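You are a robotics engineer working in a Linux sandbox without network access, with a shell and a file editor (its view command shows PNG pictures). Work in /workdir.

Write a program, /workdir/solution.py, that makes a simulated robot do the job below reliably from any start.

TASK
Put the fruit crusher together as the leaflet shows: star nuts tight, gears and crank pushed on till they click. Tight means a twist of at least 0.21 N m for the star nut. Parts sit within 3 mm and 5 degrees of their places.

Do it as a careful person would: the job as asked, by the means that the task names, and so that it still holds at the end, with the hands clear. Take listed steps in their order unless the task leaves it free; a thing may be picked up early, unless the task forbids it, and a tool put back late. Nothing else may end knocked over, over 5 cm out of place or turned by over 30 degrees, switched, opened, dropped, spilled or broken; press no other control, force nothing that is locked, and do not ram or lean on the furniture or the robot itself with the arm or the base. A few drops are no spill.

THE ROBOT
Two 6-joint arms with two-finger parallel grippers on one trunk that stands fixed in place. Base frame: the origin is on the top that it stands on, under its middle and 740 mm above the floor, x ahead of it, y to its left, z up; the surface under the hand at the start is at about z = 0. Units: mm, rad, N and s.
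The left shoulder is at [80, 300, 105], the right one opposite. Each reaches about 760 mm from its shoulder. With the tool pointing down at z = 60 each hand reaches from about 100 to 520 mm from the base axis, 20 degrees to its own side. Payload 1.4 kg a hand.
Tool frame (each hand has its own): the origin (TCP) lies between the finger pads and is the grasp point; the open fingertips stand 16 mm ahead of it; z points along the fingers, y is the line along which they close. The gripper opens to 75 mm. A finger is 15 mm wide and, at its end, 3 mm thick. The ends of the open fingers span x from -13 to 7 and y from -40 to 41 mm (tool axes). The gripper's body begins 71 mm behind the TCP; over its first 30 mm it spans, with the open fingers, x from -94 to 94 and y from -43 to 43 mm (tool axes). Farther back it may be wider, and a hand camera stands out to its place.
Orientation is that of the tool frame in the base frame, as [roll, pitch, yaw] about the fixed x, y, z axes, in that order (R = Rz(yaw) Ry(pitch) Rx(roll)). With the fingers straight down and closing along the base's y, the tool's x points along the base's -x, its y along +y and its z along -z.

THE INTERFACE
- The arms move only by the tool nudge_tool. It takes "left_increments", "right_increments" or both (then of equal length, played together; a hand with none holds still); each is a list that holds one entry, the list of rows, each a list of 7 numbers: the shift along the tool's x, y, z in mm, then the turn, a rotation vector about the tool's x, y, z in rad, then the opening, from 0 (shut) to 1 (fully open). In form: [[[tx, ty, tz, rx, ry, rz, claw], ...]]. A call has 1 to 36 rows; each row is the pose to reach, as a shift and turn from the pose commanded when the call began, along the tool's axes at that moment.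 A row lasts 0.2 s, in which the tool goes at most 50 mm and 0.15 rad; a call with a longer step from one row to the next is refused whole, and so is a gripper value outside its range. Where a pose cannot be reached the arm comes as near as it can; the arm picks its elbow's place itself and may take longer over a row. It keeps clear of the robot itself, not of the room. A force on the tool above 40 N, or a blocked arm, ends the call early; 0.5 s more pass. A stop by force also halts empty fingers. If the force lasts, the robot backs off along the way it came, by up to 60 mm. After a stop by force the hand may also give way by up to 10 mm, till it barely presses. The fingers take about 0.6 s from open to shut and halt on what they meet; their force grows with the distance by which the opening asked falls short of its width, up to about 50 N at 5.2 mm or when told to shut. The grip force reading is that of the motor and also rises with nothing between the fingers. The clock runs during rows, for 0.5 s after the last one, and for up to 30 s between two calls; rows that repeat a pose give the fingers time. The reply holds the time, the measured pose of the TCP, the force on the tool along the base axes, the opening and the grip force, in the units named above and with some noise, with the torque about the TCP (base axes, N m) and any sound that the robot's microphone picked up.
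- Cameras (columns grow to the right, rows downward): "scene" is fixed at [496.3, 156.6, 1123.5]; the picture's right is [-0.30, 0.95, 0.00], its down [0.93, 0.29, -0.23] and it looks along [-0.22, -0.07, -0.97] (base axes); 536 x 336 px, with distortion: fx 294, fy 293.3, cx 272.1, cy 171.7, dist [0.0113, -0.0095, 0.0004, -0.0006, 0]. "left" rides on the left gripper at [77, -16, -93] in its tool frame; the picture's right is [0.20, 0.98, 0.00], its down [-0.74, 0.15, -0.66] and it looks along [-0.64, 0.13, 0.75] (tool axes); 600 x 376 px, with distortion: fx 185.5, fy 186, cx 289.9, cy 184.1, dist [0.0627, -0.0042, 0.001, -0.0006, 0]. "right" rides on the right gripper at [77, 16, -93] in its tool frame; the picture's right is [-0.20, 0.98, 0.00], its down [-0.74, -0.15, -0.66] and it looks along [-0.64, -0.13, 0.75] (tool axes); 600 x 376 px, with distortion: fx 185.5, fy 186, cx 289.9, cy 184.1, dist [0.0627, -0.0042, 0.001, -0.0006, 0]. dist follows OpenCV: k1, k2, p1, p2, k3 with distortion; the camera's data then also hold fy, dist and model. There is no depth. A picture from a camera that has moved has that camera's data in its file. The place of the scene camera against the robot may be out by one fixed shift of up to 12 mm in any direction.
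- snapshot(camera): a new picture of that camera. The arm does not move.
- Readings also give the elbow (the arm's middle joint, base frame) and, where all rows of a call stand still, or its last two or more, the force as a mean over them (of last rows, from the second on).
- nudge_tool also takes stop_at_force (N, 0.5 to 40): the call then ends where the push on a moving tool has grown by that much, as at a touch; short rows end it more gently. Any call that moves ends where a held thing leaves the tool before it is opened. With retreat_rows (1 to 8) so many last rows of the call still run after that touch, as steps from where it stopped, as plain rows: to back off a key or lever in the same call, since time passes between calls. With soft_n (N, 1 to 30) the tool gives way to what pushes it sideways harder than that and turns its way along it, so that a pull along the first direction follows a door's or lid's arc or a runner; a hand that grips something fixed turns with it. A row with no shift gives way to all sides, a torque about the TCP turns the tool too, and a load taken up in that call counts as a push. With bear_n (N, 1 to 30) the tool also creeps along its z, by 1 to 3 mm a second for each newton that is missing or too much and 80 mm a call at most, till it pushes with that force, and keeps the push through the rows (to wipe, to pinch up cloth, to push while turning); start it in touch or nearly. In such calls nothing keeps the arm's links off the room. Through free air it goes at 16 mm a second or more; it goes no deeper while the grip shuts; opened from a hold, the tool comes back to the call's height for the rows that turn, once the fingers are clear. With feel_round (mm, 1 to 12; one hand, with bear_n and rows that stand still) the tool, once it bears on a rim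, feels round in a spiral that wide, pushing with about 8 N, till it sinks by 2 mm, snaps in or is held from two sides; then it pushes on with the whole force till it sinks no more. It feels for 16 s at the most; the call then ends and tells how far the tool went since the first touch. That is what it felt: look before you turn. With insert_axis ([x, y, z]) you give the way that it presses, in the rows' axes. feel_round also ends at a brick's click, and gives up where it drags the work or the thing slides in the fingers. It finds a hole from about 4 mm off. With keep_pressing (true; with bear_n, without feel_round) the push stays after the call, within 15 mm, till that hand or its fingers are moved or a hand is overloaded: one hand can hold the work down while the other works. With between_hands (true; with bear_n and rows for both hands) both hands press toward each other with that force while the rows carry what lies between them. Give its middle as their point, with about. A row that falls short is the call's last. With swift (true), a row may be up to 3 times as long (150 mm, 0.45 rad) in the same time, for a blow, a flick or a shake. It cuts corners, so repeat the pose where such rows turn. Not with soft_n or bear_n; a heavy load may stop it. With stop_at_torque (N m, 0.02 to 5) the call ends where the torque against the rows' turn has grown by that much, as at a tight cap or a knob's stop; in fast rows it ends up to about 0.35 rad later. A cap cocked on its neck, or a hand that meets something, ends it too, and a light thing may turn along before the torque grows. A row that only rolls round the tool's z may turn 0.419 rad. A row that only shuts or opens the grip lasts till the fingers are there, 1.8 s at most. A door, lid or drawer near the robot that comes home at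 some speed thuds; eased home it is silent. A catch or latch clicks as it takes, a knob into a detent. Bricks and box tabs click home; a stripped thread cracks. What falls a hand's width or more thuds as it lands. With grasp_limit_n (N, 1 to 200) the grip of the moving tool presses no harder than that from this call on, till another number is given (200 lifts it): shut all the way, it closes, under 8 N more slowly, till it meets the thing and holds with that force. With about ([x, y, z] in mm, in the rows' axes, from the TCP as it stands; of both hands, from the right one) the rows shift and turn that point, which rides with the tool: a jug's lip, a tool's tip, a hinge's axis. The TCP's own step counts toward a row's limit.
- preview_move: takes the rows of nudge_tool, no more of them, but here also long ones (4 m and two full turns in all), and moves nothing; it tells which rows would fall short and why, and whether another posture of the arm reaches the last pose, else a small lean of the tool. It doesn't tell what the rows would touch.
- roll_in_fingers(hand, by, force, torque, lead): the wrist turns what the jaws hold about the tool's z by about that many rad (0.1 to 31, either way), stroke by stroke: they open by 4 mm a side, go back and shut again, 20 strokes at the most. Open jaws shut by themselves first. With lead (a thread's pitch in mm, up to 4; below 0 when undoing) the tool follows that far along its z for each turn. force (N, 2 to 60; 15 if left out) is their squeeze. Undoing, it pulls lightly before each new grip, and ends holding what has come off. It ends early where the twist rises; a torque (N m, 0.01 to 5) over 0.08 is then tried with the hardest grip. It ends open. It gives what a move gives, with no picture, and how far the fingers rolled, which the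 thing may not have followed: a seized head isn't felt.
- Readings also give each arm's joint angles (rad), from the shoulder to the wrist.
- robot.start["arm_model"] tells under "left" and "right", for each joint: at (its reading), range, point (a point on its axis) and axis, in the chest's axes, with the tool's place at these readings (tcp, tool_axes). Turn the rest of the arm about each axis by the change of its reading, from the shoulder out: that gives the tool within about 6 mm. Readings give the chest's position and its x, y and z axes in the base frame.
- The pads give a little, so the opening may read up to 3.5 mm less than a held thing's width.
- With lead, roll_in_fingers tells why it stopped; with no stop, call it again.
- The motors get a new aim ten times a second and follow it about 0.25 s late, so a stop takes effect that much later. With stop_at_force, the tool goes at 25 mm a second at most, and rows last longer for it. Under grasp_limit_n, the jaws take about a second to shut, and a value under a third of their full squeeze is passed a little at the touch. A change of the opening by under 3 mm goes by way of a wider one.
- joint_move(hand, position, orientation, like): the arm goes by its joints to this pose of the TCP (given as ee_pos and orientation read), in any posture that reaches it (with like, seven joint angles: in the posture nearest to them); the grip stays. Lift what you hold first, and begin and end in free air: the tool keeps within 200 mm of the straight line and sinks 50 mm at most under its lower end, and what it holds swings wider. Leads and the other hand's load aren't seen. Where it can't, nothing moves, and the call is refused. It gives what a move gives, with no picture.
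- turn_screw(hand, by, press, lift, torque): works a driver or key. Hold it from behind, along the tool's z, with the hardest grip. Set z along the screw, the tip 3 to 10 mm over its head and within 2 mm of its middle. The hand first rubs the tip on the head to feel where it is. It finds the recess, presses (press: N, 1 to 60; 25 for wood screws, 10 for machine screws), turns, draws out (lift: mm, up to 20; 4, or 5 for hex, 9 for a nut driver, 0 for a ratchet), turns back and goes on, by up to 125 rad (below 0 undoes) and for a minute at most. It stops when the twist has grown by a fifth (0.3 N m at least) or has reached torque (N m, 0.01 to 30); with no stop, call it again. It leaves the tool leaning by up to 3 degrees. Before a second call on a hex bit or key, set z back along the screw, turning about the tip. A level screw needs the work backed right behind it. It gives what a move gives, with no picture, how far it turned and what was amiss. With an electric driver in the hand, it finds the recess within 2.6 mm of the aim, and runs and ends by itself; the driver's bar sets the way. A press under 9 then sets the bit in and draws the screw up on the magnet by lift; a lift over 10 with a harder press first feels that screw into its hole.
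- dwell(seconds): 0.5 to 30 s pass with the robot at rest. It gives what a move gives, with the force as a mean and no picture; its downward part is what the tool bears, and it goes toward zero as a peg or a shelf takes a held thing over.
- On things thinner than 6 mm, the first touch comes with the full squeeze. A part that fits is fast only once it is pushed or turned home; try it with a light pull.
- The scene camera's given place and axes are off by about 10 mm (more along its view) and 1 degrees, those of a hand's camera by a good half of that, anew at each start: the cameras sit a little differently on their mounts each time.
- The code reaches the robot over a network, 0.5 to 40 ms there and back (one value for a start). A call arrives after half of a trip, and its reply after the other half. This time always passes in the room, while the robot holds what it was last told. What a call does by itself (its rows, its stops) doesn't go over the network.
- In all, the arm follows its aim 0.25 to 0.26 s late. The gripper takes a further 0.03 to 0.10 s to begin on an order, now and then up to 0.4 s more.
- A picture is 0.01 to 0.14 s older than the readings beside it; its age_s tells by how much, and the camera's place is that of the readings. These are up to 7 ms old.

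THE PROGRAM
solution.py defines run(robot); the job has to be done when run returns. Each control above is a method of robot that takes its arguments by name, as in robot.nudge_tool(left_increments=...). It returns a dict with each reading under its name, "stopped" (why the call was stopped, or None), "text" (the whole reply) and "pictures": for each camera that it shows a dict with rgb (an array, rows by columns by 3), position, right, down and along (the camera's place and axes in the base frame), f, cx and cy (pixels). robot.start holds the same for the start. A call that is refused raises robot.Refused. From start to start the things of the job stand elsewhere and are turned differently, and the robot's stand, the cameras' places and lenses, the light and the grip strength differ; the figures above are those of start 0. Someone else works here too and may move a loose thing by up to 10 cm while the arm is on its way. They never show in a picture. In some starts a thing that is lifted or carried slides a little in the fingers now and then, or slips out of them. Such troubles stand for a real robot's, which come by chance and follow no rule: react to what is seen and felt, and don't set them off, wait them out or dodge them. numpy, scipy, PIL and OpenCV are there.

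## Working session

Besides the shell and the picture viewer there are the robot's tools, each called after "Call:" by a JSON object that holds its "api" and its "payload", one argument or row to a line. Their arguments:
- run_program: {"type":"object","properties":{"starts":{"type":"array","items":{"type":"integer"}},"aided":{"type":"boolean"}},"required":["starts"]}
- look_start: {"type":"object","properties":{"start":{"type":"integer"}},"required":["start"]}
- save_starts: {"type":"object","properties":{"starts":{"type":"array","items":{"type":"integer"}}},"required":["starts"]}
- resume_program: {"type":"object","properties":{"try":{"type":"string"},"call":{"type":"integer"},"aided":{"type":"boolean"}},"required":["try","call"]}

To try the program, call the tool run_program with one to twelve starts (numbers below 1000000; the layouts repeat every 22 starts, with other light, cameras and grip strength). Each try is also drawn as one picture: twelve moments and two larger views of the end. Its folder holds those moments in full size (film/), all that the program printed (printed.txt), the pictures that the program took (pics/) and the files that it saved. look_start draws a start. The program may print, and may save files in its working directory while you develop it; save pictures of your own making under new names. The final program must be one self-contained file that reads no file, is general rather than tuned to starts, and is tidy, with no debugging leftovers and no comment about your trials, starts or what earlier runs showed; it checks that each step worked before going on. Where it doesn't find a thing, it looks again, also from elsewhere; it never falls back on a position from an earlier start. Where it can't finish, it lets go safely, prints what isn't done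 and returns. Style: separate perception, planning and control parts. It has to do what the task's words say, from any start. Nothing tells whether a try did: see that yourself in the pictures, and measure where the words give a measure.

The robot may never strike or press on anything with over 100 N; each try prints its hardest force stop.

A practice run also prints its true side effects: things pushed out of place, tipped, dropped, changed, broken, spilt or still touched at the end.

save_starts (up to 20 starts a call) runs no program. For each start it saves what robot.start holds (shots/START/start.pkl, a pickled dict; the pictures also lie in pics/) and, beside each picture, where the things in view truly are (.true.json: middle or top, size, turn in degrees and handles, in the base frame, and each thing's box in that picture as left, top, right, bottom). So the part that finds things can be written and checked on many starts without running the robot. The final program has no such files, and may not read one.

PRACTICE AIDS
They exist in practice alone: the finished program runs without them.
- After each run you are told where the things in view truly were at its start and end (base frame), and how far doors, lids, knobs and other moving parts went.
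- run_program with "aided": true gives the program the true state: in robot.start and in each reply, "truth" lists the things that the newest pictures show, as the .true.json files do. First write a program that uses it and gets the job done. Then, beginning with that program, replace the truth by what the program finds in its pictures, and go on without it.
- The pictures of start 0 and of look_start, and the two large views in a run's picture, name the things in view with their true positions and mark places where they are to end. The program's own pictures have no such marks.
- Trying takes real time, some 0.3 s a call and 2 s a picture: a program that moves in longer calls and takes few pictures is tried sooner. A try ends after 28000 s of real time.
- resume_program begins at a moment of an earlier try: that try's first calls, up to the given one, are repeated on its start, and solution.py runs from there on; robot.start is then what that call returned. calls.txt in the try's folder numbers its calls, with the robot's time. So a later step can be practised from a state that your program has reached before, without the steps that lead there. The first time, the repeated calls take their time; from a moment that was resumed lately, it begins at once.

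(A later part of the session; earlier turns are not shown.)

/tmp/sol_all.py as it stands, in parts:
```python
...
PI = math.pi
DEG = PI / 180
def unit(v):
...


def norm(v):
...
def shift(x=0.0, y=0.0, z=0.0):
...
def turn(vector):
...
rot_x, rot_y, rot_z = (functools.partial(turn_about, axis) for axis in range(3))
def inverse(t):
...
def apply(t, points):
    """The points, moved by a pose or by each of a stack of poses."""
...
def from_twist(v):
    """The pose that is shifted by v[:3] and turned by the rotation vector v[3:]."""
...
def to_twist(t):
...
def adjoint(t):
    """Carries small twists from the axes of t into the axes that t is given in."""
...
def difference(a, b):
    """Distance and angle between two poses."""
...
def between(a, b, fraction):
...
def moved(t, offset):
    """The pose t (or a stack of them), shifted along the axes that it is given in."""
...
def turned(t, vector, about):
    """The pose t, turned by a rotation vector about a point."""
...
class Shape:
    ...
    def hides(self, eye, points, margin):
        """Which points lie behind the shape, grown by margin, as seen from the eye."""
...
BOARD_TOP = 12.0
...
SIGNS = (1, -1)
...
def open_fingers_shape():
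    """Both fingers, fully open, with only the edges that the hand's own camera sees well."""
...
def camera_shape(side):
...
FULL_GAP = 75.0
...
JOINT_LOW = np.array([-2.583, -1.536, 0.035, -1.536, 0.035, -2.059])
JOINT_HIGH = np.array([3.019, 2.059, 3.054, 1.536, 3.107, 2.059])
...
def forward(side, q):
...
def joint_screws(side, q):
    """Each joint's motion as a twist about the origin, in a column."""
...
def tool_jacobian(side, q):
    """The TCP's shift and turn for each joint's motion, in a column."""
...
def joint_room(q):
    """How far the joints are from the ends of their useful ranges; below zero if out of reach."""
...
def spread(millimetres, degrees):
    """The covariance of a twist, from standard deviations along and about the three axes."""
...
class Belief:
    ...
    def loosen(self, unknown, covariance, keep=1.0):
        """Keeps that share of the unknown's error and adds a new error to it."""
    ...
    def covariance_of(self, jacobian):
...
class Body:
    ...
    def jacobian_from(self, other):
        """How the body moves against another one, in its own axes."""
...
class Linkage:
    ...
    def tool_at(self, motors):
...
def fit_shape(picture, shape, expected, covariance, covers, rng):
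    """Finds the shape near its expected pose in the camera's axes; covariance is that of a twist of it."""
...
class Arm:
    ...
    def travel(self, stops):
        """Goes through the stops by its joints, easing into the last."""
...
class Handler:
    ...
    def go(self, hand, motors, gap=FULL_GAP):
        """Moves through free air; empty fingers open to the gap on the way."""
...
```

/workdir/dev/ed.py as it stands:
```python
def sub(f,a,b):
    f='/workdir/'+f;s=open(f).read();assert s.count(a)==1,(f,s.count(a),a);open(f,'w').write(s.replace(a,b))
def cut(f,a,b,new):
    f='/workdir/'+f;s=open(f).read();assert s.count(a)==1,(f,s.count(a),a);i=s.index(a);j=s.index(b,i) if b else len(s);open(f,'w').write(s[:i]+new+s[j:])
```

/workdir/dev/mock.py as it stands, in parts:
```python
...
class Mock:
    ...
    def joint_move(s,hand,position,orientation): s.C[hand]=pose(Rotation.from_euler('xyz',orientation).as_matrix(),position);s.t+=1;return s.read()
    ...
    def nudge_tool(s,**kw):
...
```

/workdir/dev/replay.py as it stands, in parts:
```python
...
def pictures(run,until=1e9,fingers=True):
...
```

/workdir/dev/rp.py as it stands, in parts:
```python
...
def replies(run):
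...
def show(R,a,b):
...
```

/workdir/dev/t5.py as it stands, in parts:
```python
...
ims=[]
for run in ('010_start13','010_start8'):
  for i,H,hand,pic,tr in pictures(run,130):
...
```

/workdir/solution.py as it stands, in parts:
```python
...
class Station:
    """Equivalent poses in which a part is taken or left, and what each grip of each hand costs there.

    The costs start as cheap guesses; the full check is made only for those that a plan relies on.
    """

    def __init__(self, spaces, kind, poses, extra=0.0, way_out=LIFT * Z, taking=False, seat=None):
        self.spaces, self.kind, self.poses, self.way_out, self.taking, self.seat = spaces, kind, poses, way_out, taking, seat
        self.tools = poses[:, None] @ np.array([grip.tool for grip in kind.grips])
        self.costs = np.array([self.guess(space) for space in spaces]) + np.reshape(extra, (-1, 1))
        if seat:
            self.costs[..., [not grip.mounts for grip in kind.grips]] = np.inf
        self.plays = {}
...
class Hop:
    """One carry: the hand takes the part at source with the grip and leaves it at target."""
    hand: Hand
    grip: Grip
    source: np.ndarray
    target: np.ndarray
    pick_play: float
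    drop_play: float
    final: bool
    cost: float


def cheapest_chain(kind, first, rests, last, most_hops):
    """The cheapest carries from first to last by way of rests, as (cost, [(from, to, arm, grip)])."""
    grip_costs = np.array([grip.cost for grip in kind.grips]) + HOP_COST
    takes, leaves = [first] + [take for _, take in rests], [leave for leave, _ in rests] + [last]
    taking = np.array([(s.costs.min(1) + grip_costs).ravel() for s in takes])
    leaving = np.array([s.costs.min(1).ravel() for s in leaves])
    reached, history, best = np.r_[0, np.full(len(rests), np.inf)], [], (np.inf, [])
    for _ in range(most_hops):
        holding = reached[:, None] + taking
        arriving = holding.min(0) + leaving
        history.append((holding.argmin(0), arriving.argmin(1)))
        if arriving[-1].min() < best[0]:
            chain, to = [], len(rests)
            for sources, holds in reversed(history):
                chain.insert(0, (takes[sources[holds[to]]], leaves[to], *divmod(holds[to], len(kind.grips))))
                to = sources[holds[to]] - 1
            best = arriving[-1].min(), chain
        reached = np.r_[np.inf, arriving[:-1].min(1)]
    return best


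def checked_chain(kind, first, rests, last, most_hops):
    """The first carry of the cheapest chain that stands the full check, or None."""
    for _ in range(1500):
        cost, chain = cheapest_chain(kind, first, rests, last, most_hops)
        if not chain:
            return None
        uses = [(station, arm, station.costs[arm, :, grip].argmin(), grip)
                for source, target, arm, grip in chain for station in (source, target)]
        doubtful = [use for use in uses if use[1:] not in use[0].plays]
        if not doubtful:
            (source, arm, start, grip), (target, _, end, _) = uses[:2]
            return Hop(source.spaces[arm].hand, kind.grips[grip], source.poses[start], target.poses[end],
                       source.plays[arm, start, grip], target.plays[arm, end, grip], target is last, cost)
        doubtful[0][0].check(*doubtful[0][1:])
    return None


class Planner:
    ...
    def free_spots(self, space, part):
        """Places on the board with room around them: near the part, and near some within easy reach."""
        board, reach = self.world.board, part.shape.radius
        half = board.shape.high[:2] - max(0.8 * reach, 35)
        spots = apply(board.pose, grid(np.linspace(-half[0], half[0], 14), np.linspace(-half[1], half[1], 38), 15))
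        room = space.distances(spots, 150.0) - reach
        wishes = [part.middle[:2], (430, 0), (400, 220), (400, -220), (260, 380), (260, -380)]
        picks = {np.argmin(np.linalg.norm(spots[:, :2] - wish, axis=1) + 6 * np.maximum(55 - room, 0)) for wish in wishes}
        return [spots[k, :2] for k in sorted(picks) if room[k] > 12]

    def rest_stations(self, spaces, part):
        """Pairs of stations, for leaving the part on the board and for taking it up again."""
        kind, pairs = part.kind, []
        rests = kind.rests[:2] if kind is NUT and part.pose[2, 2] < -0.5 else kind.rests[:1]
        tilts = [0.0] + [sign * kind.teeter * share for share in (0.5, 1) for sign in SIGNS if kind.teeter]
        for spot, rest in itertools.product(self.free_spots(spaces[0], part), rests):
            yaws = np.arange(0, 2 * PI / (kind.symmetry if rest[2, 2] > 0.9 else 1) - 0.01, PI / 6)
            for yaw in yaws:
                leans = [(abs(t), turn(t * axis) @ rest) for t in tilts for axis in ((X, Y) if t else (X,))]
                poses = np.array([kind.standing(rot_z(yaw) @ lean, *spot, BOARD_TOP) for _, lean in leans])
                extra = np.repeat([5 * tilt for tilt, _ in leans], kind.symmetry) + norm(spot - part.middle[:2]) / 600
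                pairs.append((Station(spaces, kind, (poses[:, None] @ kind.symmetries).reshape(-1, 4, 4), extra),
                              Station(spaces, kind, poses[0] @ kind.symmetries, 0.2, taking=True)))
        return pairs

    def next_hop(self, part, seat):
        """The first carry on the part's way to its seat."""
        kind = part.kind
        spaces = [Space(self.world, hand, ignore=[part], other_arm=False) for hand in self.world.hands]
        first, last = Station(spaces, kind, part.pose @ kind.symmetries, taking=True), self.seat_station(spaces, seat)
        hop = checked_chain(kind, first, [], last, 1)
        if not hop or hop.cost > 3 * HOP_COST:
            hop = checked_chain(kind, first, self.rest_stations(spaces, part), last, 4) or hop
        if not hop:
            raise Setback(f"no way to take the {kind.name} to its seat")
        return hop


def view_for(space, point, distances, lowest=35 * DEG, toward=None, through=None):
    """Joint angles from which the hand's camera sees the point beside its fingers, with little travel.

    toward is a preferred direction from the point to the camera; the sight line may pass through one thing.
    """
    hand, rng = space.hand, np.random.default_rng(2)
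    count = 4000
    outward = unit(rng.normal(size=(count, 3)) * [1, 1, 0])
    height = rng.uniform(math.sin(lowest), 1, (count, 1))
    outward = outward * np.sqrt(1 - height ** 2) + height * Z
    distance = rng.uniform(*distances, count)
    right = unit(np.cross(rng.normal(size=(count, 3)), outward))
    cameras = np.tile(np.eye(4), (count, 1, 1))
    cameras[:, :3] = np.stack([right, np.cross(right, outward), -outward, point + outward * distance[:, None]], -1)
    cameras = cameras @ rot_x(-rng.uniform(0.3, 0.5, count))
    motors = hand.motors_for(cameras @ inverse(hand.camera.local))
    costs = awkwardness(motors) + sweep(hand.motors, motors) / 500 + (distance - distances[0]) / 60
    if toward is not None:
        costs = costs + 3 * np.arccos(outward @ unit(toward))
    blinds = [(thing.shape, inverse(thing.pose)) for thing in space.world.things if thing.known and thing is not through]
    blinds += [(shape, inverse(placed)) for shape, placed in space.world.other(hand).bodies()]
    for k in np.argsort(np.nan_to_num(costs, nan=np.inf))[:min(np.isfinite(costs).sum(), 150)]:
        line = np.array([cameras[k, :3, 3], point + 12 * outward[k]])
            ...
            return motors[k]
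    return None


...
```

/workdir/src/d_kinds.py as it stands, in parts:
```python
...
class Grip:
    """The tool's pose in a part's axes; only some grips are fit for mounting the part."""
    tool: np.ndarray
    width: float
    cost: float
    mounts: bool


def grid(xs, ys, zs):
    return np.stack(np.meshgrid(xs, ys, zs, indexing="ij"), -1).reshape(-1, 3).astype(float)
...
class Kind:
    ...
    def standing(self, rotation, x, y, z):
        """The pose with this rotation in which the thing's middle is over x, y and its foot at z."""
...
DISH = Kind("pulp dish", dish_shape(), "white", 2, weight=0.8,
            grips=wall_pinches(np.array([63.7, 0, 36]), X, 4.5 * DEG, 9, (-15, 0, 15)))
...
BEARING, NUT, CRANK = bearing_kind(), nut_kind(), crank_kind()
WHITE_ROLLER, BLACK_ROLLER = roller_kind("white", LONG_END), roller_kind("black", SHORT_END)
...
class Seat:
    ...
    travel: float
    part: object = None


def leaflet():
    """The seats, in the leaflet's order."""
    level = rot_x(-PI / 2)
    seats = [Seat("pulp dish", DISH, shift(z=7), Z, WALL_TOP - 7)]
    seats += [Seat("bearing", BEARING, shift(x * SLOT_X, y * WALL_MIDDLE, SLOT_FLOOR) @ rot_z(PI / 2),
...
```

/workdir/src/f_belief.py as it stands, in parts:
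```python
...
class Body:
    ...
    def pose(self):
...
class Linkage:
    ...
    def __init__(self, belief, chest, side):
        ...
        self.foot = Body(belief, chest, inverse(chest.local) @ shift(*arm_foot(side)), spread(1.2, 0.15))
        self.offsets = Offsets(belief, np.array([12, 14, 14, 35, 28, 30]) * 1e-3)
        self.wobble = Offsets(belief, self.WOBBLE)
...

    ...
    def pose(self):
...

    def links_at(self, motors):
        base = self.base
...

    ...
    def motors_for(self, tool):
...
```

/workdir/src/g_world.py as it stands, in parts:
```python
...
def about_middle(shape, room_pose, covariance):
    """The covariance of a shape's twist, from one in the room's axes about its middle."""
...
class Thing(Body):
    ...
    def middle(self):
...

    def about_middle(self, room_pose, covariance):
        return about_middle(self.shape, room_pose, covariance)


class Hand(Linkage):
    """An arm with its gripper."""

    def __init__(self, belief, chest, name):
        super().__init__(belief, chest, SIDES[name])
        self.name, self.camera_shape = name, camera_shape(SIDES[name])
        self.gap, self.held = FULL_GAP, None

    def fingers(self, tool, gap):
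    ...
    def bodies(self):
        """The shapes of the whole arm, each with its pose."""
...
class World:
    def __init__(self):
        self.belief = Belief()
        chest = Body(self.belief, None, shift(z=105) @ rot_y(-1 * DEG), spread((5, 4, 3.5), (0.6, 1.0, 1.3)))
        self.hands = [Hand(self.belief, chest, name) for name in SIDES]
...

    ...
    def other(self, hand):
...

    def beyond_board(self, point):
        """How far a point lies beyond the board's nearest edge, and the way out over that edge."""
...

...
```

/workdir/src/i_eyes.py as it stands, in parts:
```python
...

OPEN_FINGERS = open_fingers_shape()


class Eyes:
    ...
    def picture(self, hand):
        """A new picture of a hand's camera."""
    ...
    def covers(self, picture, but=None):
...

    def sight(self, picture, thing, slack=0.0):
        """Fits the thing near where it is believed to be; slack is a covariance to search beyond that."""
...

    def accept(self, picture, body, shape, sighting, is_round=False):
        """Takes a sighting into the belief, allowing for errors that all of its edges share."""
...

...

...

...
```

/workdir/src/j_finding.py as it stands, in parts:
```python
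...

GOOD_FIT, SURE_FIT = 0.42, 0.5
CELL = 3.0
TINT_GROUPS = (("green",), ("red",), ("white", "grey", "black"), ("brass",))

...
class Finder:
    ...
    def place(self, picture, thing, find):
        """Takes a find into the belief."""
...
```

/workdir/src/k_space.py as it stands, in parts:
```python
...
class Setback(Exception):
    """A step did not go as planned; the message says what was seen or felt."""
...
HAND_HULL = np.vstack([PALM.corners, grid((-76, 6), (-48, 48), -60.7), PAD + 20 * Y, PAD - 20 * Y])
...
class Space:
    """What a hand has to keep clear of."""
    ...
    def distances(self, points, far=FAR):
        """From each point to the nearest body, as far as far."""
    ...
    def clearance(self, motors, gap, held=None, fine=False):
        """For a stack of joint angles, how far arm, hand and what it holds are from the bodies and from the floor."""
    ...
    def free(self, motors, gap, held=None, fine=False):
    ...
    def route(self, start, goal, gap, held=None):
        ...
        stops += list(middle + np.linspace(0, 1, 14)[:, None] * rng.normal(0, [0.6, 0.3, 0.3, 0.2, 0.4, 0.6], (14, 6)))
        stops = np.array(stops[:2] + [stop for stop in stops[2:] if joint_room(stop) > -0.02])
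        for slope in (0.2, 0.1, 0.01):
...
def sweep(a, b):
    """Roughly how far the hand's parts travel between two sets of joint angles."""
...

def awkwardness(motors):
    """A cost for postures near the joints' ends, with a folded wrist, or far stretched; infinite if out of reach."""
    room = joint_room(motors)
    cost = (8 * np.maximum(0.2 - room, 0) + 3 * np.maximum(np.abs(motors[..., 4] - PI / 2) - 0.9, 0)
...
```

```bash
cd /workdir/dev; export OMP_NUM_THREADS=1 OPENBLAS_NUM_THREADS=1; python - <<'E'
from replay import *
np.set_printoptions(precision=3)
for run in ['009_start8','010_start8','009_start12','010_start12','009_start13','010_start13','009_start5','010_start5','010_start7','010_start10']:
    for i,H,hand,pic,tr in pictures(run,40): pass
    print(run,[h.offsets.values for h in H.world.hands])
R=replies('010_start8');show(R,122,131)
E
```

```text
009_start8 [array([-0.043,  0.005, -0.004,  0.056,  0.03 ,  0.046]), array([ 0.041, -0.009,  0.007, -0.091,  0.026,  0.045])]
010_start8 [array([-0.044,  0.004, -0.007,  0.062,  0.03 ,  0.048]), array([ 0.043, -0.003, -0.003, -0.085,  0.023,  0.041])]
009_start12 [array([ 0.018, -0.   ,  0.001, -0.036,  0.018, -0.005]), array([-0.022,  0.013, -0.01 ,  0.019, -0.007,  0.047])]
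010_start12 [array([ 0.016,  0.001,  0.001, -0.036,  0.017, -0.007]), array([-0.022,  0.013, -0.006,  0.015, -0.009,  0.048])]
009_start13 [array([ 0.002,  0.012,  0.002, -0.03 , -0.007, -0.01 ]), array([ 0.006,  0.009,  0.015, -0.034,  0.034, -0.007])]
010_start13 [array([ 0.002,  0.011,  0.003, -0.032, -0.009, -0.01 ]), array([ 0.006,  0.009,  0.015, -0.032,  0.035, -0.007])]
009_start5 [array([-0.024,  0.016, -0.006, -0.038,  0.007, -0.016]), array([ 0.033, -0.004, -0.001, -0.122,  0.029,  0.013])]
010_start5 [array([-0.025,  0.012, -0.006, -0.037,  0.007, -0.012]), array([ 0.031, -0.001, -0.009, -0.114,  0.026,  0.011])]
010_start7 [array([ 0.004,  0.014, -0.002,  0.043, -0.015,  0.04 ]), array([-0.013,  0.01 ,  0.008,  0.072,  0.03 , -0.046])]
010_start10 [array([-0.027,  0.01 , -0.001,  0.035, -0.004, -0.039]), array([ 0.014,  0.007, -0.005, -0.044, -0.034, -0.034])]
122 nudge r 2 183.7 [310.  -59.2 100.2] [0.761 0.297 1.562 1.154 1.731 0.703] F [-0.6, -1.0, -1.4] [-0.05, 0.18, -0.07] 16.4 
123 nudge r 2 185.1 [310.1 -59.3 100.1] [0.761 0.297 1.562 1.154 1.731 0.705] F [0.5, 0.9, -0.5] [-0.05, -0.03, -0.04] 25.4 
124 nudge r 6 186.8 [301.2 -60.4 133.7] [0.777 0.272 1.463 1.281 1.731 0.716] F [0.6, 0.0, -2.4] [0.06, 0.01, 0.05] 25.4 
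125 pic right
126 nudge r 17 191.3 [ 277.8 -417.9  253.3] [-0.497 -0.307  1.602  1.297  1.571  0.003] F [2.2, 0.5, 2.8] [-0.05, -0.07, -0.11] 74.5 
127 nudge l 22 196.5 [451.9  24.8  75.1] [0.396 0.944 0.761 1.433 1.166 1.155] F [0.6, 0.2, 0.0] [-0.2, -0.42, -0.01] 32.8 
128 pic left
129 nudge l 5 198.2 [431.9  24.6  66.5] [0.407 0.878 0.932 1.37  1.141 1.176] F [0.4, 1.6, 2.1] [0.02, 0.01, -0.06] 32.8 
130 pic left
```

```bash
cd /workdir/dev; export OMP_NUM_THREADS=1 OPENBLAS_NUM_THREADS=1; cat > /tmp/e1.py <<'E'
import sys; sys.path.insert(0,'/workdir/dev')
from ed import *
# belief
sub('src/f_belief.py','np.array([12, 14, 14, 35, 28, 30])','np.array([14, 14, 14, 55, 28, 38])')
sub('src/g_world.py','(0.6, 1.0, 1.3)','(0.6, 1.0, 1.8)')
sub('src/f_belief.py','''    def links_at(self, motors):''','''    def room(self, motors):
        """How far the joints are from the ends of their useful ranges, both as they are read and truly."""
        return np.minimum(joint_room(motors), joint_room(motors + self.errors) + 0.02)

    def links_at(self, motors):''')
sub('src/k_space.py','if joint_room(stop) > -0.02]','if hand.room(stop) > -0.02]')
sub('src/k_space.py','def awkwardness(motors):','def awkwardness(hand, motors):')
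sub('src/k_space.py','room = joint_room(motors)','room = hand.room(motors)')
sub('src/g_world.py','''        self.gap, self.held = FULL_GAP, None
''','''        self.gap, self.held, self.grip = FULL_GAP, None, None
''')
sub('src/g_world.py','''    def about_middle(self, room_pose, covariance):
        return about_middle(self.shape, room_pose, covariance)
''','''    def about_middle(self, room_pose, covariance):
        return about_middle(self.shape, room_pose, covariance)

    def about_parent(self, covariance):
        """The covariance of the thing's twist, from one in its parent's axes."""
        a = adjoint(inverse(self.local))
        return a @ covariance @ a.T
''')
sub('src/g_world.py','''    def beyond_board(self, point):''','''    def holder(self, thing):
        return next((hand for hand in self.hands if hand.held is thing), None)

    def beyond_board(self, point):''')
E
python /tmp/e1.py; cat > /workdir/src/l_plans.py <<'E'
# ======================================================================
# Planning II: which hand takes a part, how, and where it is put down on the way
# ======================================================================

BACK_OFF, LIFT, HOVER = 35.0, 30.0, 5.0
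PICK_PLAYS, DROP_PLAYS = (8.0, 4.0), (3.5, 2.0)
HOP_COST = 3.0
FIRST_TURN = 45 * DEG


class Station:
    """Equivalent poses in which a part is taken or left, and what each grip of each hand costs there.

    The costs start as cheap guesses; the full check is made only for those that a plan relies on.
    """

    def __init__(self, spaces, grips, poses, extra=0.0, way_out=LIFT * Z, plays=DROP_PLAYS):
        self.spaces, self.grips, self.poses, self.way_out, self.choices = spaces, grips, poses, way_out, plays
        self.tools = poses[:, None] @ np.array([grip.tool for grip in grips])
        self.costs = np.array([self.guess(space) for space in spaces]) + np.reshape(extra, (-1, 1))
        self.plays = {}

    def guess(self, space):
        hand = space.hand
        costs = np.maximum(awkwardness(hand, hand.motors_for(self.tools)),
                           awkwardness(hand, hand.motors_for(moved(self.tools, self.way_out))))
        tools = self.tools[np.isfinite(costs)]
        lowest = space.height(apply(tools, np.vstack([HAND_HULL, hand.camera_shape.corners[8::2]]))).min(-1)
        costs[np.isfinite(costs)] += np.where(lowest > -3, 0.5 * (1 + tools[:, 2, 2]), np.inf)
        return costs

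    def carried(self, variant, grip):
        """Tool poses that are passed with the part in the hand."""
        return np.array([moved(self.tools[variant, grip], self.way_out * k) for k in (0.3, 0.6, 1)])

    def check(self, arm, variant, grip):
        space, tool, width = self.spaces[arm], self.tools[variant, grip], self.grips[grip].width
        hand, leeway = space.hand, self.grips[grip].leeway
        backing = hand.motors_for(np.array([moved(tool @ shift(z=-back), up * Z)
                                            for back, up in ((0, 0), (12, 0), (BACK_OFF, 0), (BACK_OFF, 25))]))
        carrying = hand.motors_for(self.carried(variant, grip))
        best = np.inf, 0.0
        if hand.room(np.vstack([backing[:3], carrying])).min() > 0.03 and hand.room(backing[3]) > -0.1:
            for extra, play in enumerate(self.choices):
                if extra < best[0]:
                    beside, above = map(np.min, space.clearance(backing, min(width + 2 * play, FULL_GAP), fine=True))
                    if above + leeway > 1.0:
                        best = min(best, (extra + crowding(beside + leeway) + 1.5 * max(1 - above / 6, 0) ** 2, play))
        if best[0] < np.inf:
            best = best[0] + crowding(space.clearance(carrying, width, fine=True)[0].min() + leeway) / 2, best[1]
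        self.costs[arm, variant, grip] += best[0]
        self.plays[arm, variant, grip] = best[1]


class StudStation(Station):
    """A nut has to be turned onto its stud before it is let go."""

    def carried(self, variant, grip):
        turning = self.poses[variant] @ rot_z(-FIRST_TURN * np.array([0.5, 1])) @ self.grips[grip].tool
        return np.vstack([super().carried(variant, grip), moved(turning, 0.6 * self.way_out)])


def crowding(clearance):
    return 4 * max(1 - clearance / 8, 0) ** 2 if clearance > 0.3 else np.inf


def wrist_levers(hand, tools, points, direction):
    """With what lever a force along the direction at each point bends the wrist of a hand at each tool pose."""
    links = hand.links_at(np.nan_to_num(hand.motors_for(tools)))
    return np.linalg.norm([(np.cross(points - link[..., :3, 3], direction) * link[..., :3, axis]).sum(-1)
                           for link, axis in zip(links[3:], (1, 0, 2))], axis=0)


@dataclass
class Hop:
    """One carry: the hand takes the part at source with the grip and leaves it at target."""
    hand: Hand
    grip: Grip
    source: np.ndarray
    target: np.ndarray
    pick_play: float
    drop_play: float
    final: bool
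    cost: float


def cheapest_chain(first, rests, last, most_hops):
    """The cheapest carries from first to last by way of rests, as (cost, [(from, to, arm, grip)])."""
    grip_costs = np.array([grip.cost for grip in first.grips]) + HOP_COST
    takes, leaves = [first] + [take for _, take in rests], [leave for leave, _ in rests] + [last]
    taking = np.array([(s.costs.min(1) + grip_costs).ravel() for s in takes])
    leaving = np.array([s.costs.min(1).ravel() for s in leaves])
    reached, history, best = np.r_[0, np.full(len(rests), np.inf)], [], (np.inf, [])
    for _ in range(most_hops):
        holding = reached[:, None] + taking
        arriving = holding.min(0) + leaving
        history.append((holding.argmin(0), arriving.argmin(1)))
        if arriving[-1].min() < best[0]:
            chain, to = [], len(rests)
            for sources, holds in reversed(history):
                chain.insert(0, (takes[sources[holds[to]]], leaves[to], *divmod(holds[to], len(first.grips))))
                to = sources[holds[to]] - 1
            best = arriving[-1].min(), chain
        reached = np.r_[np.inf, arriving[:-1].min(1)]
    return best


def checked_chain(first, rests, last, most_hops):
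    """The first carry of the cheapest chain that stands the full check, or None."""
    for _ in range(1500):
        cost, chain = cheapest_chain(first, rests, last, most_hops)
        if not chain:
            return None
        uses = [(station, arm, station.costs[arm, :, grip].argmin(), grip)
                for source, target, arm, grip in chain for station in (source, target)]
        doubtful = [use for use in uses if use[1:] not in use[0].plays]
        if not doubtful:
            (source, arm, start, grip), (target, _, end, _) = uses[:2]
            return Hop(source.spaces[arm].hand, first.grips[grip], source.poses[start], target.poses[end],
                       source.plays[arm, start, grip], target.plays[arm, end, grip], target is last, cost)
        doubtful[0][0].check(*doubtful[0][1:])
    return None


class Planner:
    def __init__(self, world):
        self.world = world

    def seat_station(self, spaces, grips, seat):
        kind, frame = seat.kind, self.world.frame.pose
        outward = frame[:3, :3] @ seat.outward
        poses, extra = frame @ seat.local @ kind.symmetries, 0.0
        if kind is DISH:
            leans = np.array([6, 8, 11])
            poses = np.array([turned(p, -lean * DEG * p[:3, 1], apply(p, (kind.shape.low[0] + 3, 0, 0)))
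                              for p in poses for lean in leans])
            extra = np.tile(leans / 5, 2)
        elif kind in (WHITE_ROLLER, BLACK_ROLLER):
            drops = np.array([0, 5, 9])
            poses, extra = np.vstack([moved(poses, drop * Z) for drop in drops]), np.repeat(drops / 4, len(poses))
        elif kind in (NUT, CRANK):
            poses = poses[0] @ rot_z(np.arange(24) * PI / 12)
            extra = (1 + poses[:, 2, 0]) * (kind is CRANK)
        station = (StudStation if kind is NUT else Station)(spaces, grips, poses, extra, outward * (seat.travel + HOVER))
        station.costs[..., [not grip.mounts for grip in grips]] = np.inf
        if seat.clicks:
            station.costs += [wrist_levers(space.hand, station.tools, poses[0, :3, 3], outward) / 30 for space in spaces]
        return station

    def free_spots(self, space, part):
        """Places on the board with room around them: near the part, and near some within easy reach."""
        board, reach = self.world.board, part.shape.radius
        half = board.shape.high[:2] - max(0.8 * reach, 35)
        spots = apply(board.pose, grid(np.linspace(-half[0], half[0], 14), np.linspace(-half[1], half[1], 38), 15))
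        room = space.distances(spots, 150.0) - reach
        wishes = [part.middle[:2], (430, 0), (400, 220), (400, -220), (260, 380), (260, -380)]
        picks = {np.argmin(np.linalg.norm(spots[:, :2] - wish, axis=1) + 6 * np.maximum(55 - room, 0)) for wish in wishes}
        return [spots[k, :2] for k in sorted(picks) if room[k] > 12]

    def rest_stations(self, spaces, grips, part):
        """Pairs of stations, for leaving the part on the board and for taking it up again."""
        kind, pairs = part.kind, []
        rests = kind.rests[:2] if kind is NUT and part.pose[2, 2] < -0.5 else kind.rests[:1]
        tilts = [0.0] + [sign * kind.teeter * share for share in (0.5, 1) for sign in SIGNS if kind.teeter]
        for spot, rest in itertools.product(self.free_spots(spaces[0], part), rests):
            yaws = np.arange(0, 2 * PI / (kind.symmetry if rest[2, 2] > 0.9 else 1) - 0.01, PI / 6)
            for yaw in yaws:
                leans = [(abs(t), turn(t * axis) @ rest) for t in tilts for axis in ((X, Y) if t else (X,))]
                poses = np.array([kind.standing(rot_z(yaw) @ lean, *spot, BOARD_TOP) for _, lean in leans])
                extra = np.repeat([5 * tilt for tilt, _ in leans], kind.symmetry) + norm(spot - part.middle[:2]) / 600
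                pairs.append((Station(spaces, grips, (poses[:, None] @ kind.symmetries).reshape(-1, 4, 4), extra),
                              Station(spaces, grips, poses[0] @ kind.symmetries, 0.2, plays=PICK_PLAYS)))
        return pairs

    def first_station(self, spaces, part):
        """Where the part is now; in a hand, the grip that it is held with is the only one to begin with."""
        hand, kind = self.world.holder(part), part.kind
        if not hand:
            return Station(spaces, kind.grips, part.pose @ kind.symmetries, plays=PICK_PLAYS)
        actual = Grip(inverse(part.local), hand.grip.width, 1.0, hand.grip.mounts, leeway=1.5)
        station, use = Station(spaces, kind.grips + [actual], part.pose[None]), (self.world.hands.index(hand), 0, len(kind.grips))
        station.costs[:] = np.inf
        station.costs[use] = station.plays[use] = 0.0
        return station

    def next_hop(self, part, seat):
        """The first carry on the part's way to its seat."""
        spaces = [Space(self.world, hand, ignore=[part], other_arm=False) for hand in self.world.hands]
        first = self.first_station(spaces, part)
        last = self.seat_station(spaces, first.grips, seat)
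        hop = checked_chain(first, [], last, 1)
        if not hop or hop.cost > 3 * HOP_COST:
            hop = checked_chain(first, self.rest_stations(spaces, first.grips, part), last, 4) or hop
        if not hop:
            raise Setback(f"no way to take the {part.kind.name} to its seat")
        return hop


def view_for(space, point, distances, lowest=35 * DEG, toward=None, through=None):
    """Joint angles from which the hand's camera sees the point beside its fingers, with little travel.

    toward is a preferred direction from the point to the camera; the sight line may pass through one thing.
    """
    hand, rng = space.hand, np.random.default_rng(2)
    count = 4000
    outward = unit(rng.normal(size=(count, 3)) * [1, 1, 0])
    height = rng.uniform(math.sin(lowest), 1, (count, 1))
    outward = outward * np.sqrt(1 - height ** 2) + height * Z
    distance = rng.uniform(*distances, count)
    right = unit(np.cross(rng.normal(size=(count, 3)), outward))
    cameras = np.tile(np.eye(4), (count, 1, 1))
    cameras[:, :3] = np.stack([right, np.cross(right, outward), -outward, point + outward * distance[:, None]], -1)
    cameras = cameras @ rot_x(-rng.uniform(0.3, 0.5, count))
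    motors = hand.motors_for(cameras @ inverse(hand.camera.local))
    costs = awkwardness(hand, motors) + sweep(hand.motors, motors) / 500 + (distance - distances[0]) / 60
    if toward is not None:
        costs = costs + 3 * np.arccos(outward @ unit(toward))
    blinds = [(thing.shape, inverse(thing.pose)) for thing in space.world.things if thing.known and thing is not through]
    blinds += [(shape, inverse(placed)) for shape, placed in space.world.other(hand).bodies()]
    for k in np.argsort(np.nan_to_num(costs, nan=np.inf))[:min(np.isfinite(costs).sum(), 150)]:
        line = np.array([cameras[k, :3, 3], point + 12 * outward[k]])
        hidden = any(shape.hides(apply(back, line[0]), apply(back, line[1:]), 3.0)[0] for shape, back in blinds)
        if not hidden and space.free(motors[k][None], hand.gap, hand.held)[0] > 22:
            return motors[k]
    return None
E
cat > /tmp/e2.py <<'E'
import sys; sys.path.insert(0,'/workdir/dev')
from ed import *
sub('src/d_kinds.py','''    mounts: bool

''','''    mounts: bool
    leeway: float = 0.0

''')
sub('src/d_kinds.py','''only some grips are fit for mounting the part."""''','''only some grips are fit for mounting the part.

    leeway is by how much the hand may seem to graze things with it.
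    """''')
sub('src/d_kinds.py','''    part: object = None

''','''    part: object = None

    @property
    def clicks(self):
        return self.outward is Y

''')
E
python /tmp/e2.py; cat p1.py
```

```text
from worlds import *
import collections
for s in map(int,sys.argv[1:]):
    W,parts=world_of(truth_of(s));P=Planner(W);out=[]
    for seat in leaflet():
        c=[p for p in parts if p.kind is seat.kind]
        if c: part=c[0];parts.remove(part)
        else:
            part=W.add(seat.kind);part.put(None,W.frame.pose@seat.local,spread(1,1));continue
        t0=time.process_time();o=seat.name.split()[-1][:4]+':'
        for k in range(5):
            try: hop=P.next_hop(part,seat)
            except Setback as e: o+='FAIL';break
            ta,tb=hop.source@hop.grip.tool,hop.target@hop.grip.tool
            o+=f"{hop.hand.name[0]}{hop.cost:.1f}({angle_between(ta[:3,2],-Z)/DEG:.0f},{angle_between(tb[:3,2],-Z)/DEG:.0f})"
            if hop.final: break
            rest=min(((angle_between(r[2,:3],(hop.target@S)[2,:3]),i,j) for i,r in enumerate(part.kind.rests) for j,S in enumerate(part.kind.symmetries)))
            T=hop.target@part.kind.symmetries[rest[2]];R=turn(turn_onto(T[:3,:3]@part.kind.rests[rest[1]][2,:3],Z))@pose(T[:3,:3])
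            part.put(None,part.kind.standing(R,*apply(T,part.shape.middle)[:2],12),spread(1,1))
        part.put(None,W.frame.pose@seat.local,spread(1,1));out.append(o+f"[{time.process_time()-t0:.1f}]")
    print(s,' '.join(out),flush=True)
```

```bash
cd /workdir/dev; export OMP_NUM_THREADS=1 OPENBLAS_NUM_THREADS=1; cat > /workdir/src/m_arms.py <<'E'
# ======================================================================
# Control I: moving the soft arms
# ======================================================================

STIFFNESS = np.array([80, 80, 80, 10, 10, 10]) * 1e3
FRICTION_LAG = np.array([4.5, 12, 9, 7, 7.5, 6.5]) * 1e-3
OWN_DROOP = np.array([0, -2.5, 0, 0, 0, 0]) * 1e-3
PARKED = np.array([-0.5, -0.3, 1.6, 1.3, PI / 2, 0])


def motor_angles(reply, hand):
    """The joint readings, refined by the finer reading of the tool's place."""
    angles = np.array(reply[hand.name + "_joint angles"])[[0, 1, 3, 4, 5, 6]]
    jacobian = tool_jacobian(hand.side, angles)[:3]
    miss = np.array(reply[hand.name + "_ee_pos"]) - forward(hand.side, angles)[:3, 3]
    return angles + jacobian.T @ np.linalg.solve(jacobian @ jacobian.T + 1e5 * np.eye(3), miss)


def play(arms, aims, **options):
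    """Runs each of the arms through its aims, a row for each, all in step; returns the last reply."""
    sides, pace = [arm.hand.side for arm in arms], 2.8 if "swift" in options else 1.0
    stops = [np.array([arm.aim for arm in arms]), *np.clip(np.stack(aims, 1), JOINT_LOW + 0.005, JOINT_HIGH - 0.005)]
    rows = []
    for last, aim in zip(stops, stops[1:]):
        strides = [np.divide(difference(forward(side, a), forward(side, b)), (44, 0.13)) for side, a, b in zip(sides, last, aim)]
        rows += list(np.linspace(last, aim, int(np.max(strides) / pace) + 2)[1:])
    rows = np.array(rows)
    while len(rows):
        twists = np.array([[to_twist(t) for t in inverse(forward(side, arm.aim)) @ forward(side, rows[:36, k])]
                           for k, (arm, side) in enumerate(zip(arms, sides))])
        count = (np.maximum.accumulate(np.linalg.norm(twists[..., 3:], axis=2).max(0)) < 2.6).sum()
        reply = arms[0].robot.nudge_tool(**{arm.hand.name + "_increments": [[[*twist.tolist(), arm.opening] for twist in own[:count]]]
                                            for arm, own in zip(arms, twists)}, **options)
        arms[0].on_reply(reply)
        astray = reply["stopped"] or "out of reach" in reply["text"] or "bear_n" in options
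        for arm, aim in zip(arms, rows[count - 1]):
            arm.aim, arm.aim_is_sure = (arm.hand.motors, False) if astray else (aim, arm.aim_is_sure)
        rows = [] if astray else rows[count:]
    return reply


class Arm:
    """Commands one arm. The aim is what its joints are told; they trail it by their friction and their load."""

    def __init__(self, robot, hand, on_reply):
        self.robot, self.hand, self.on_reply = robot, hand, on_reply
        self.direction, self.droop, self.opening = np.zeros(6), OWN_DROOP.copy(), 1.0
        self.read(robot.start)
        self.aim, self.aim_is_sure = hand.motors, False

    def read(self, reply):
        self.hand.read(motor_angles(reply, self.hand), self.direction)
        self.hand.gap = reply[self.hand.name + "_finger_gap"]

    def make_aim_sure(self):
        """After a stop the robot sets the aim by itself; this sets it to a known one. Needs free air."""
        if not self.aim_is_sure:
            aim = np.clip(self.hand.motors, JOINT_LOW + 0.02, JOINT_HIGH - 0.02)
            tool = forward(self.hand.side, aim)
            self.on_reply(self.robot.joint_move(
                hand=self.hand.name, position=tool[:3, 3].tolist(),
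                orientation=Rotation.from_matrix(tool[:3, :3]).as_euler("xyz").tolist()))
            self.aim, self.aim_is_sure = aim, True

    def play(self, aims, **options):
        return play([self], [aims], **options)

    def give(self, motors, force, point, torque=(0, 0, 0)):
        """How far the aim must lie beyond the joints for the hand to press with a force at a point, and a torque."""
        wrench = np.r_[force, np.cross(point, force) + torque]
        return wrench @ adjoint(self.hand.base) @ joint_screws(self.hand.side, motors + self.hand.errors) / STIFFNESS

    def unloaded(self, motors):
        """The aim at which the joints rest at these angles with no pull on them."""
        held = self.hand.held
        if not held:
            return motors + self.droop
        middle = apply(self.hand.tool_at(motors) @ held.local, held.shape.middle)
        return motors + self.droop + self.give(motors, held.kind.weight * Z, middle)

    def lead(self, path):
        """The aims that draw the joints along the path against their friction."""
        aims, last = [], self.hand.motors.copy()
        for motors in path:
            moving = np.abs(motors - last) > 0.002
            self.direction = np.where(moving, np.sign(motors - last), self.direction)
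            last = np.where(moving, motors, last)
            aims.append(self.unloaded(motors) + FRICTION_LAG * self.direction)
        return aims

    def glide(self, path, **options):
        """Follows the path through free air."""
        aims = self.lead(path)
        if self.play(aims + aims[-1:], **options)["stopped"]:
            raise Setback(f"the {self.hand.name} arm was stopped on its way")

    def travel(self, stops):
        """Goes through the stops by its joints, easing into the last."""
        self.make_aim_sure()
        path, last = [], self.hand.motors
        for stop in stops:
            path += list(np.linspace(last, stop, int(sweep(last, stop) / (40 if self.hand.held else 55)) + 2)[1:])
            last = stop
        before = path[-2] if len(path) > 1 else self.hand.motors
        self.glide(path[:-1] + [before + share * (last - before) for share in (0.7, 0.92, 1.0)])

    def joints_for(self, tools):
        path = self.hand.motors_for(np.array(tools))
        if not ((path > JOINT_LOW - 0.02) & (path < JOINT_HIGH + 0.02)).all():
            raise Setback(f"the {self.hand.name} arm cannot reach that far")
        return path

    def straight(self, tool, step):
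        """Joint angles along the straight line from where the tool is to this pose."""
        start = self.hand.tool.pose
        distance, angle = difference(start, tool)
        count = int(max(distance / step, angle / 0.08)) + 1
        return self.joints_for([between(start, tool, (k + 1) / count) for k in range(count)])

    def line(self, tool, step=10.0):
        self.glide(self.straight(tool, step))

    def pressing(self, path, force, point, torque=(0, 0, 0), begin=0.0):
        """The aims for the path while a force at a point, given in the tool's axes, builds up from a share of it."""
        count = int((1 - begin) * norm(force) / 4) + 1
        path = list(path) + [path[-1]] * max(count - len(path), 0)
        shares = np.minimum(begin + (1 - begin) * np.arange(1, len(path) + 1) / count, 1)
        return [aim + share * self.give(motors, force, apply(self.hand.tool_at(motors), point), torque)
                for aim, motors, share in zip(self.lead(path), path, shares)]

    def press(self, path, force, point, torque=(0, 0, 0), begin=0.0):
        aims = self.pressing(path, force, point, torque, begin)
        return self.play(aims + aims[-1:])

    def relax(self):
        """Eases the aim back to where the joints are, so that the hand presses on nothing."""
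        aim = self.unloaded(self.hand.motors)
        self.play(np.linspace(self.aim, aim, int(sweep(self.aim, aim) / 15) + 2)[1:])

    def settle(self, tool, tolerance=1.2, tries=4, point=(0, 0, 10), free=np.zeros(3)):
        """Corrects until the point, given in the tool's axes, is within the tolerance, but for the free direction.

        Returns by how much it still misses.
        """
        for count in range(tries + 1):
            miss = apply(tool, point) - apply(self.hand.tool.pose, point)
            aside = miss - 0.8 * free * (miss @ free)
            if count == tries or norm(aside) < tolerance and difference(tool, self.hand.tool.pose)[1] < 0.8 * DEG:
                return norm(aside)
            wanted = self.straight(moved(tool, aside - miss), np.inf)[-1]
            error, rest = wanted - self.hand.motors, self.unloaded(wanted)
            moving, onward = np.abs(error) > 0.0018, np.sign(error) == self.direction
            self.direction = np.where(moving, np.sign(error), self.direction)
            aim = np.where(moving, np.where(onward, self.aim + error, rest + FRICTION_LAG * self.direction), self.aim)
            slack = FRICTION_LAG * [2, 2, 2, 4, 4, 4] + (0.0 if self.aim_is_sure else 0.02)
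            self.play([np.clip(aim, rest - slack, rest + slack)] * 2)

    def set_gap(self, gap, **options):
        self.opening = float(np.clip(gap / FULL_GAP, 0, 1))
        self.play([self.aim] * 2, **options)
E
cat > /tmp/e3.py <<'E'
import sys; sys.path.insert(0,'/workdir/dev')
from ed import *
sub('src/d_kinds.py','return self.outward is Y','return self.outward[1] > 0.5')
sub('src/j_finding.py','GOOD_FIT, SURE_FIT = 0.42, 0.5\n','')
sub('src/i_eyes.py','OPEN_FINGERS = open_fingers_shape()\n','GOOD_FIT, SURE_FIT = 0.42, 0.5\nOPEN_FINGERS = open_fingers_shape()\n')
cut('src/i_eyes.py','    def sight(self','    def accept(','''    def sight(self, picture, thing, slack=0.0, twist=np.zeros(6)):
        """Fits the thing near where it is believed to be, or a twist away; slack is a covariance to search beyond that."""
        covariance = self.world.belief.covariance_of(thing.jacobian_from(picture.camera))
        covariance = 1.5 * covariance + slack + thing.about_middle(thing.pose, spread(0.3, 0.2))
        return fit_shape(picture, thing.shape, inverse(picture.pose) @ thing.pose @ from_twist(twist), covariance,
                         self.covers(picture, thing), self.rng)

    def follow(self, picture, thing, slack=None):
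        """Learns from the picture where the thing is, and tells whether it was seen.

        If it fits poorly where it should be, it is sought as far around as the covariance slack.
        """
        sighting = self.sight(picture, thing)
        if slack is not None and sighting.score < 0.62:
            twists = self.rng.multivariate_normal(np.zeros(6), slack, 14) * np.linspace(0, 1.3, 14)[:, None]
            other = max((self.sight(picture, thing, slack / 4, twist) for twist in twists),
                        key=lambda s: s.score * (s.length > 0.6 * sighting.length))
            if other.score > max(sighting.score + 0.07, GOOD_FIT + 0.03) and other.length > 40:
                self.world.belief.loosen(thing, slack)
                sighting = other
        seen = sighting.score > GOOD_FIT and sighting.length > 40
        if seen:
            self.accept(picture, thing, thing.shape, sighting, thing.kind.round)
        return seen

''')
E
python /tmp/e3.py; python p1.py 1 5 12 13
```

```text
1 dish:r6.8(16,16)[0.2] bear:r5.3(15,15)[0.1] bear:r7.4(30,30)[0.3] bear:r5.0(8,8)[0.1] bear:l5.5(23,23)[0.1] roll:l4.2(15,18)[0.1] roll:l8.1(15,33)[2.3] hopp:r3.8(24,24)[0.0] nut:l6.4(23,23)[0.9] nut:l15.1(30,36)r10.0(22,23)[7.7] gear:l8.1(8,68)[0.1] gear:l13.6(20,45)l8.7(23,68)[0.3] cran:l8.4(9,71)[0.2]
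5 dish:r7.0(30,31)[0.2] bear:r9.9(23,23)[1.5] bear:r5.4(23,23)[0.2] bear:r5.1(15,15)[0.1] bear:r5.1(15,15)[0.2] roll:l4.2(15,15)[0.1] roll:l8.1(15,33)[1.9] hopp:r3.7(22,22)[0.0] nut:l4.4(30,30)[0.8] nut:l7.4(23,23)[0.4] gear:l8.1(18,47)[0.0] gear:l7.6(12,69)[0.1] cran:l11.2(14,14)l7.5(9,68)[0.9]
12 dish:r7.4(16,16)[0.2] bear:r5.9(23,23)[0.1] bear:r9.6(15,15)r5.4(23,23)[1.6] bear:r5.0(15,15)[0.1] bear:l10.8(8,8)l5.4(23,23)[2.0] roll:l4.2(15,15)[0.1] roll:l8.1(15,33)[2.2] hopp:r3.8(24,24)[0.0] nut:l4.4(30,30)[0.9] nut:l7.6(23,23)[1.0] gear:l6.5(23,68)[0.1] gear:l7.3(23,74)[0.1] cran:l7.6(9,68)[0.2]
13 dish:r6.9(30,31)[0.1] bear:r11.8(8,10)l5.1(7,8)[3.1] bear:l5.6(38,38)[0.1] bear:r5.5(23,23)[0.2] bear:l13.0(30,30)l5.2(15,15)[1.7] roll:l3.9(0,10)[0.1] roll:l8.2(15,33)[1.9] hopp:r3.8(24,24)[0.0] nut:l4.3(30,30)[1.1] nut:l4.3(15,15)[0.5] gear:l6.9(23,68)[0.1] gear:l7.0(23,68)[0.1] cran:l7.7(9,68)[0.2]
```

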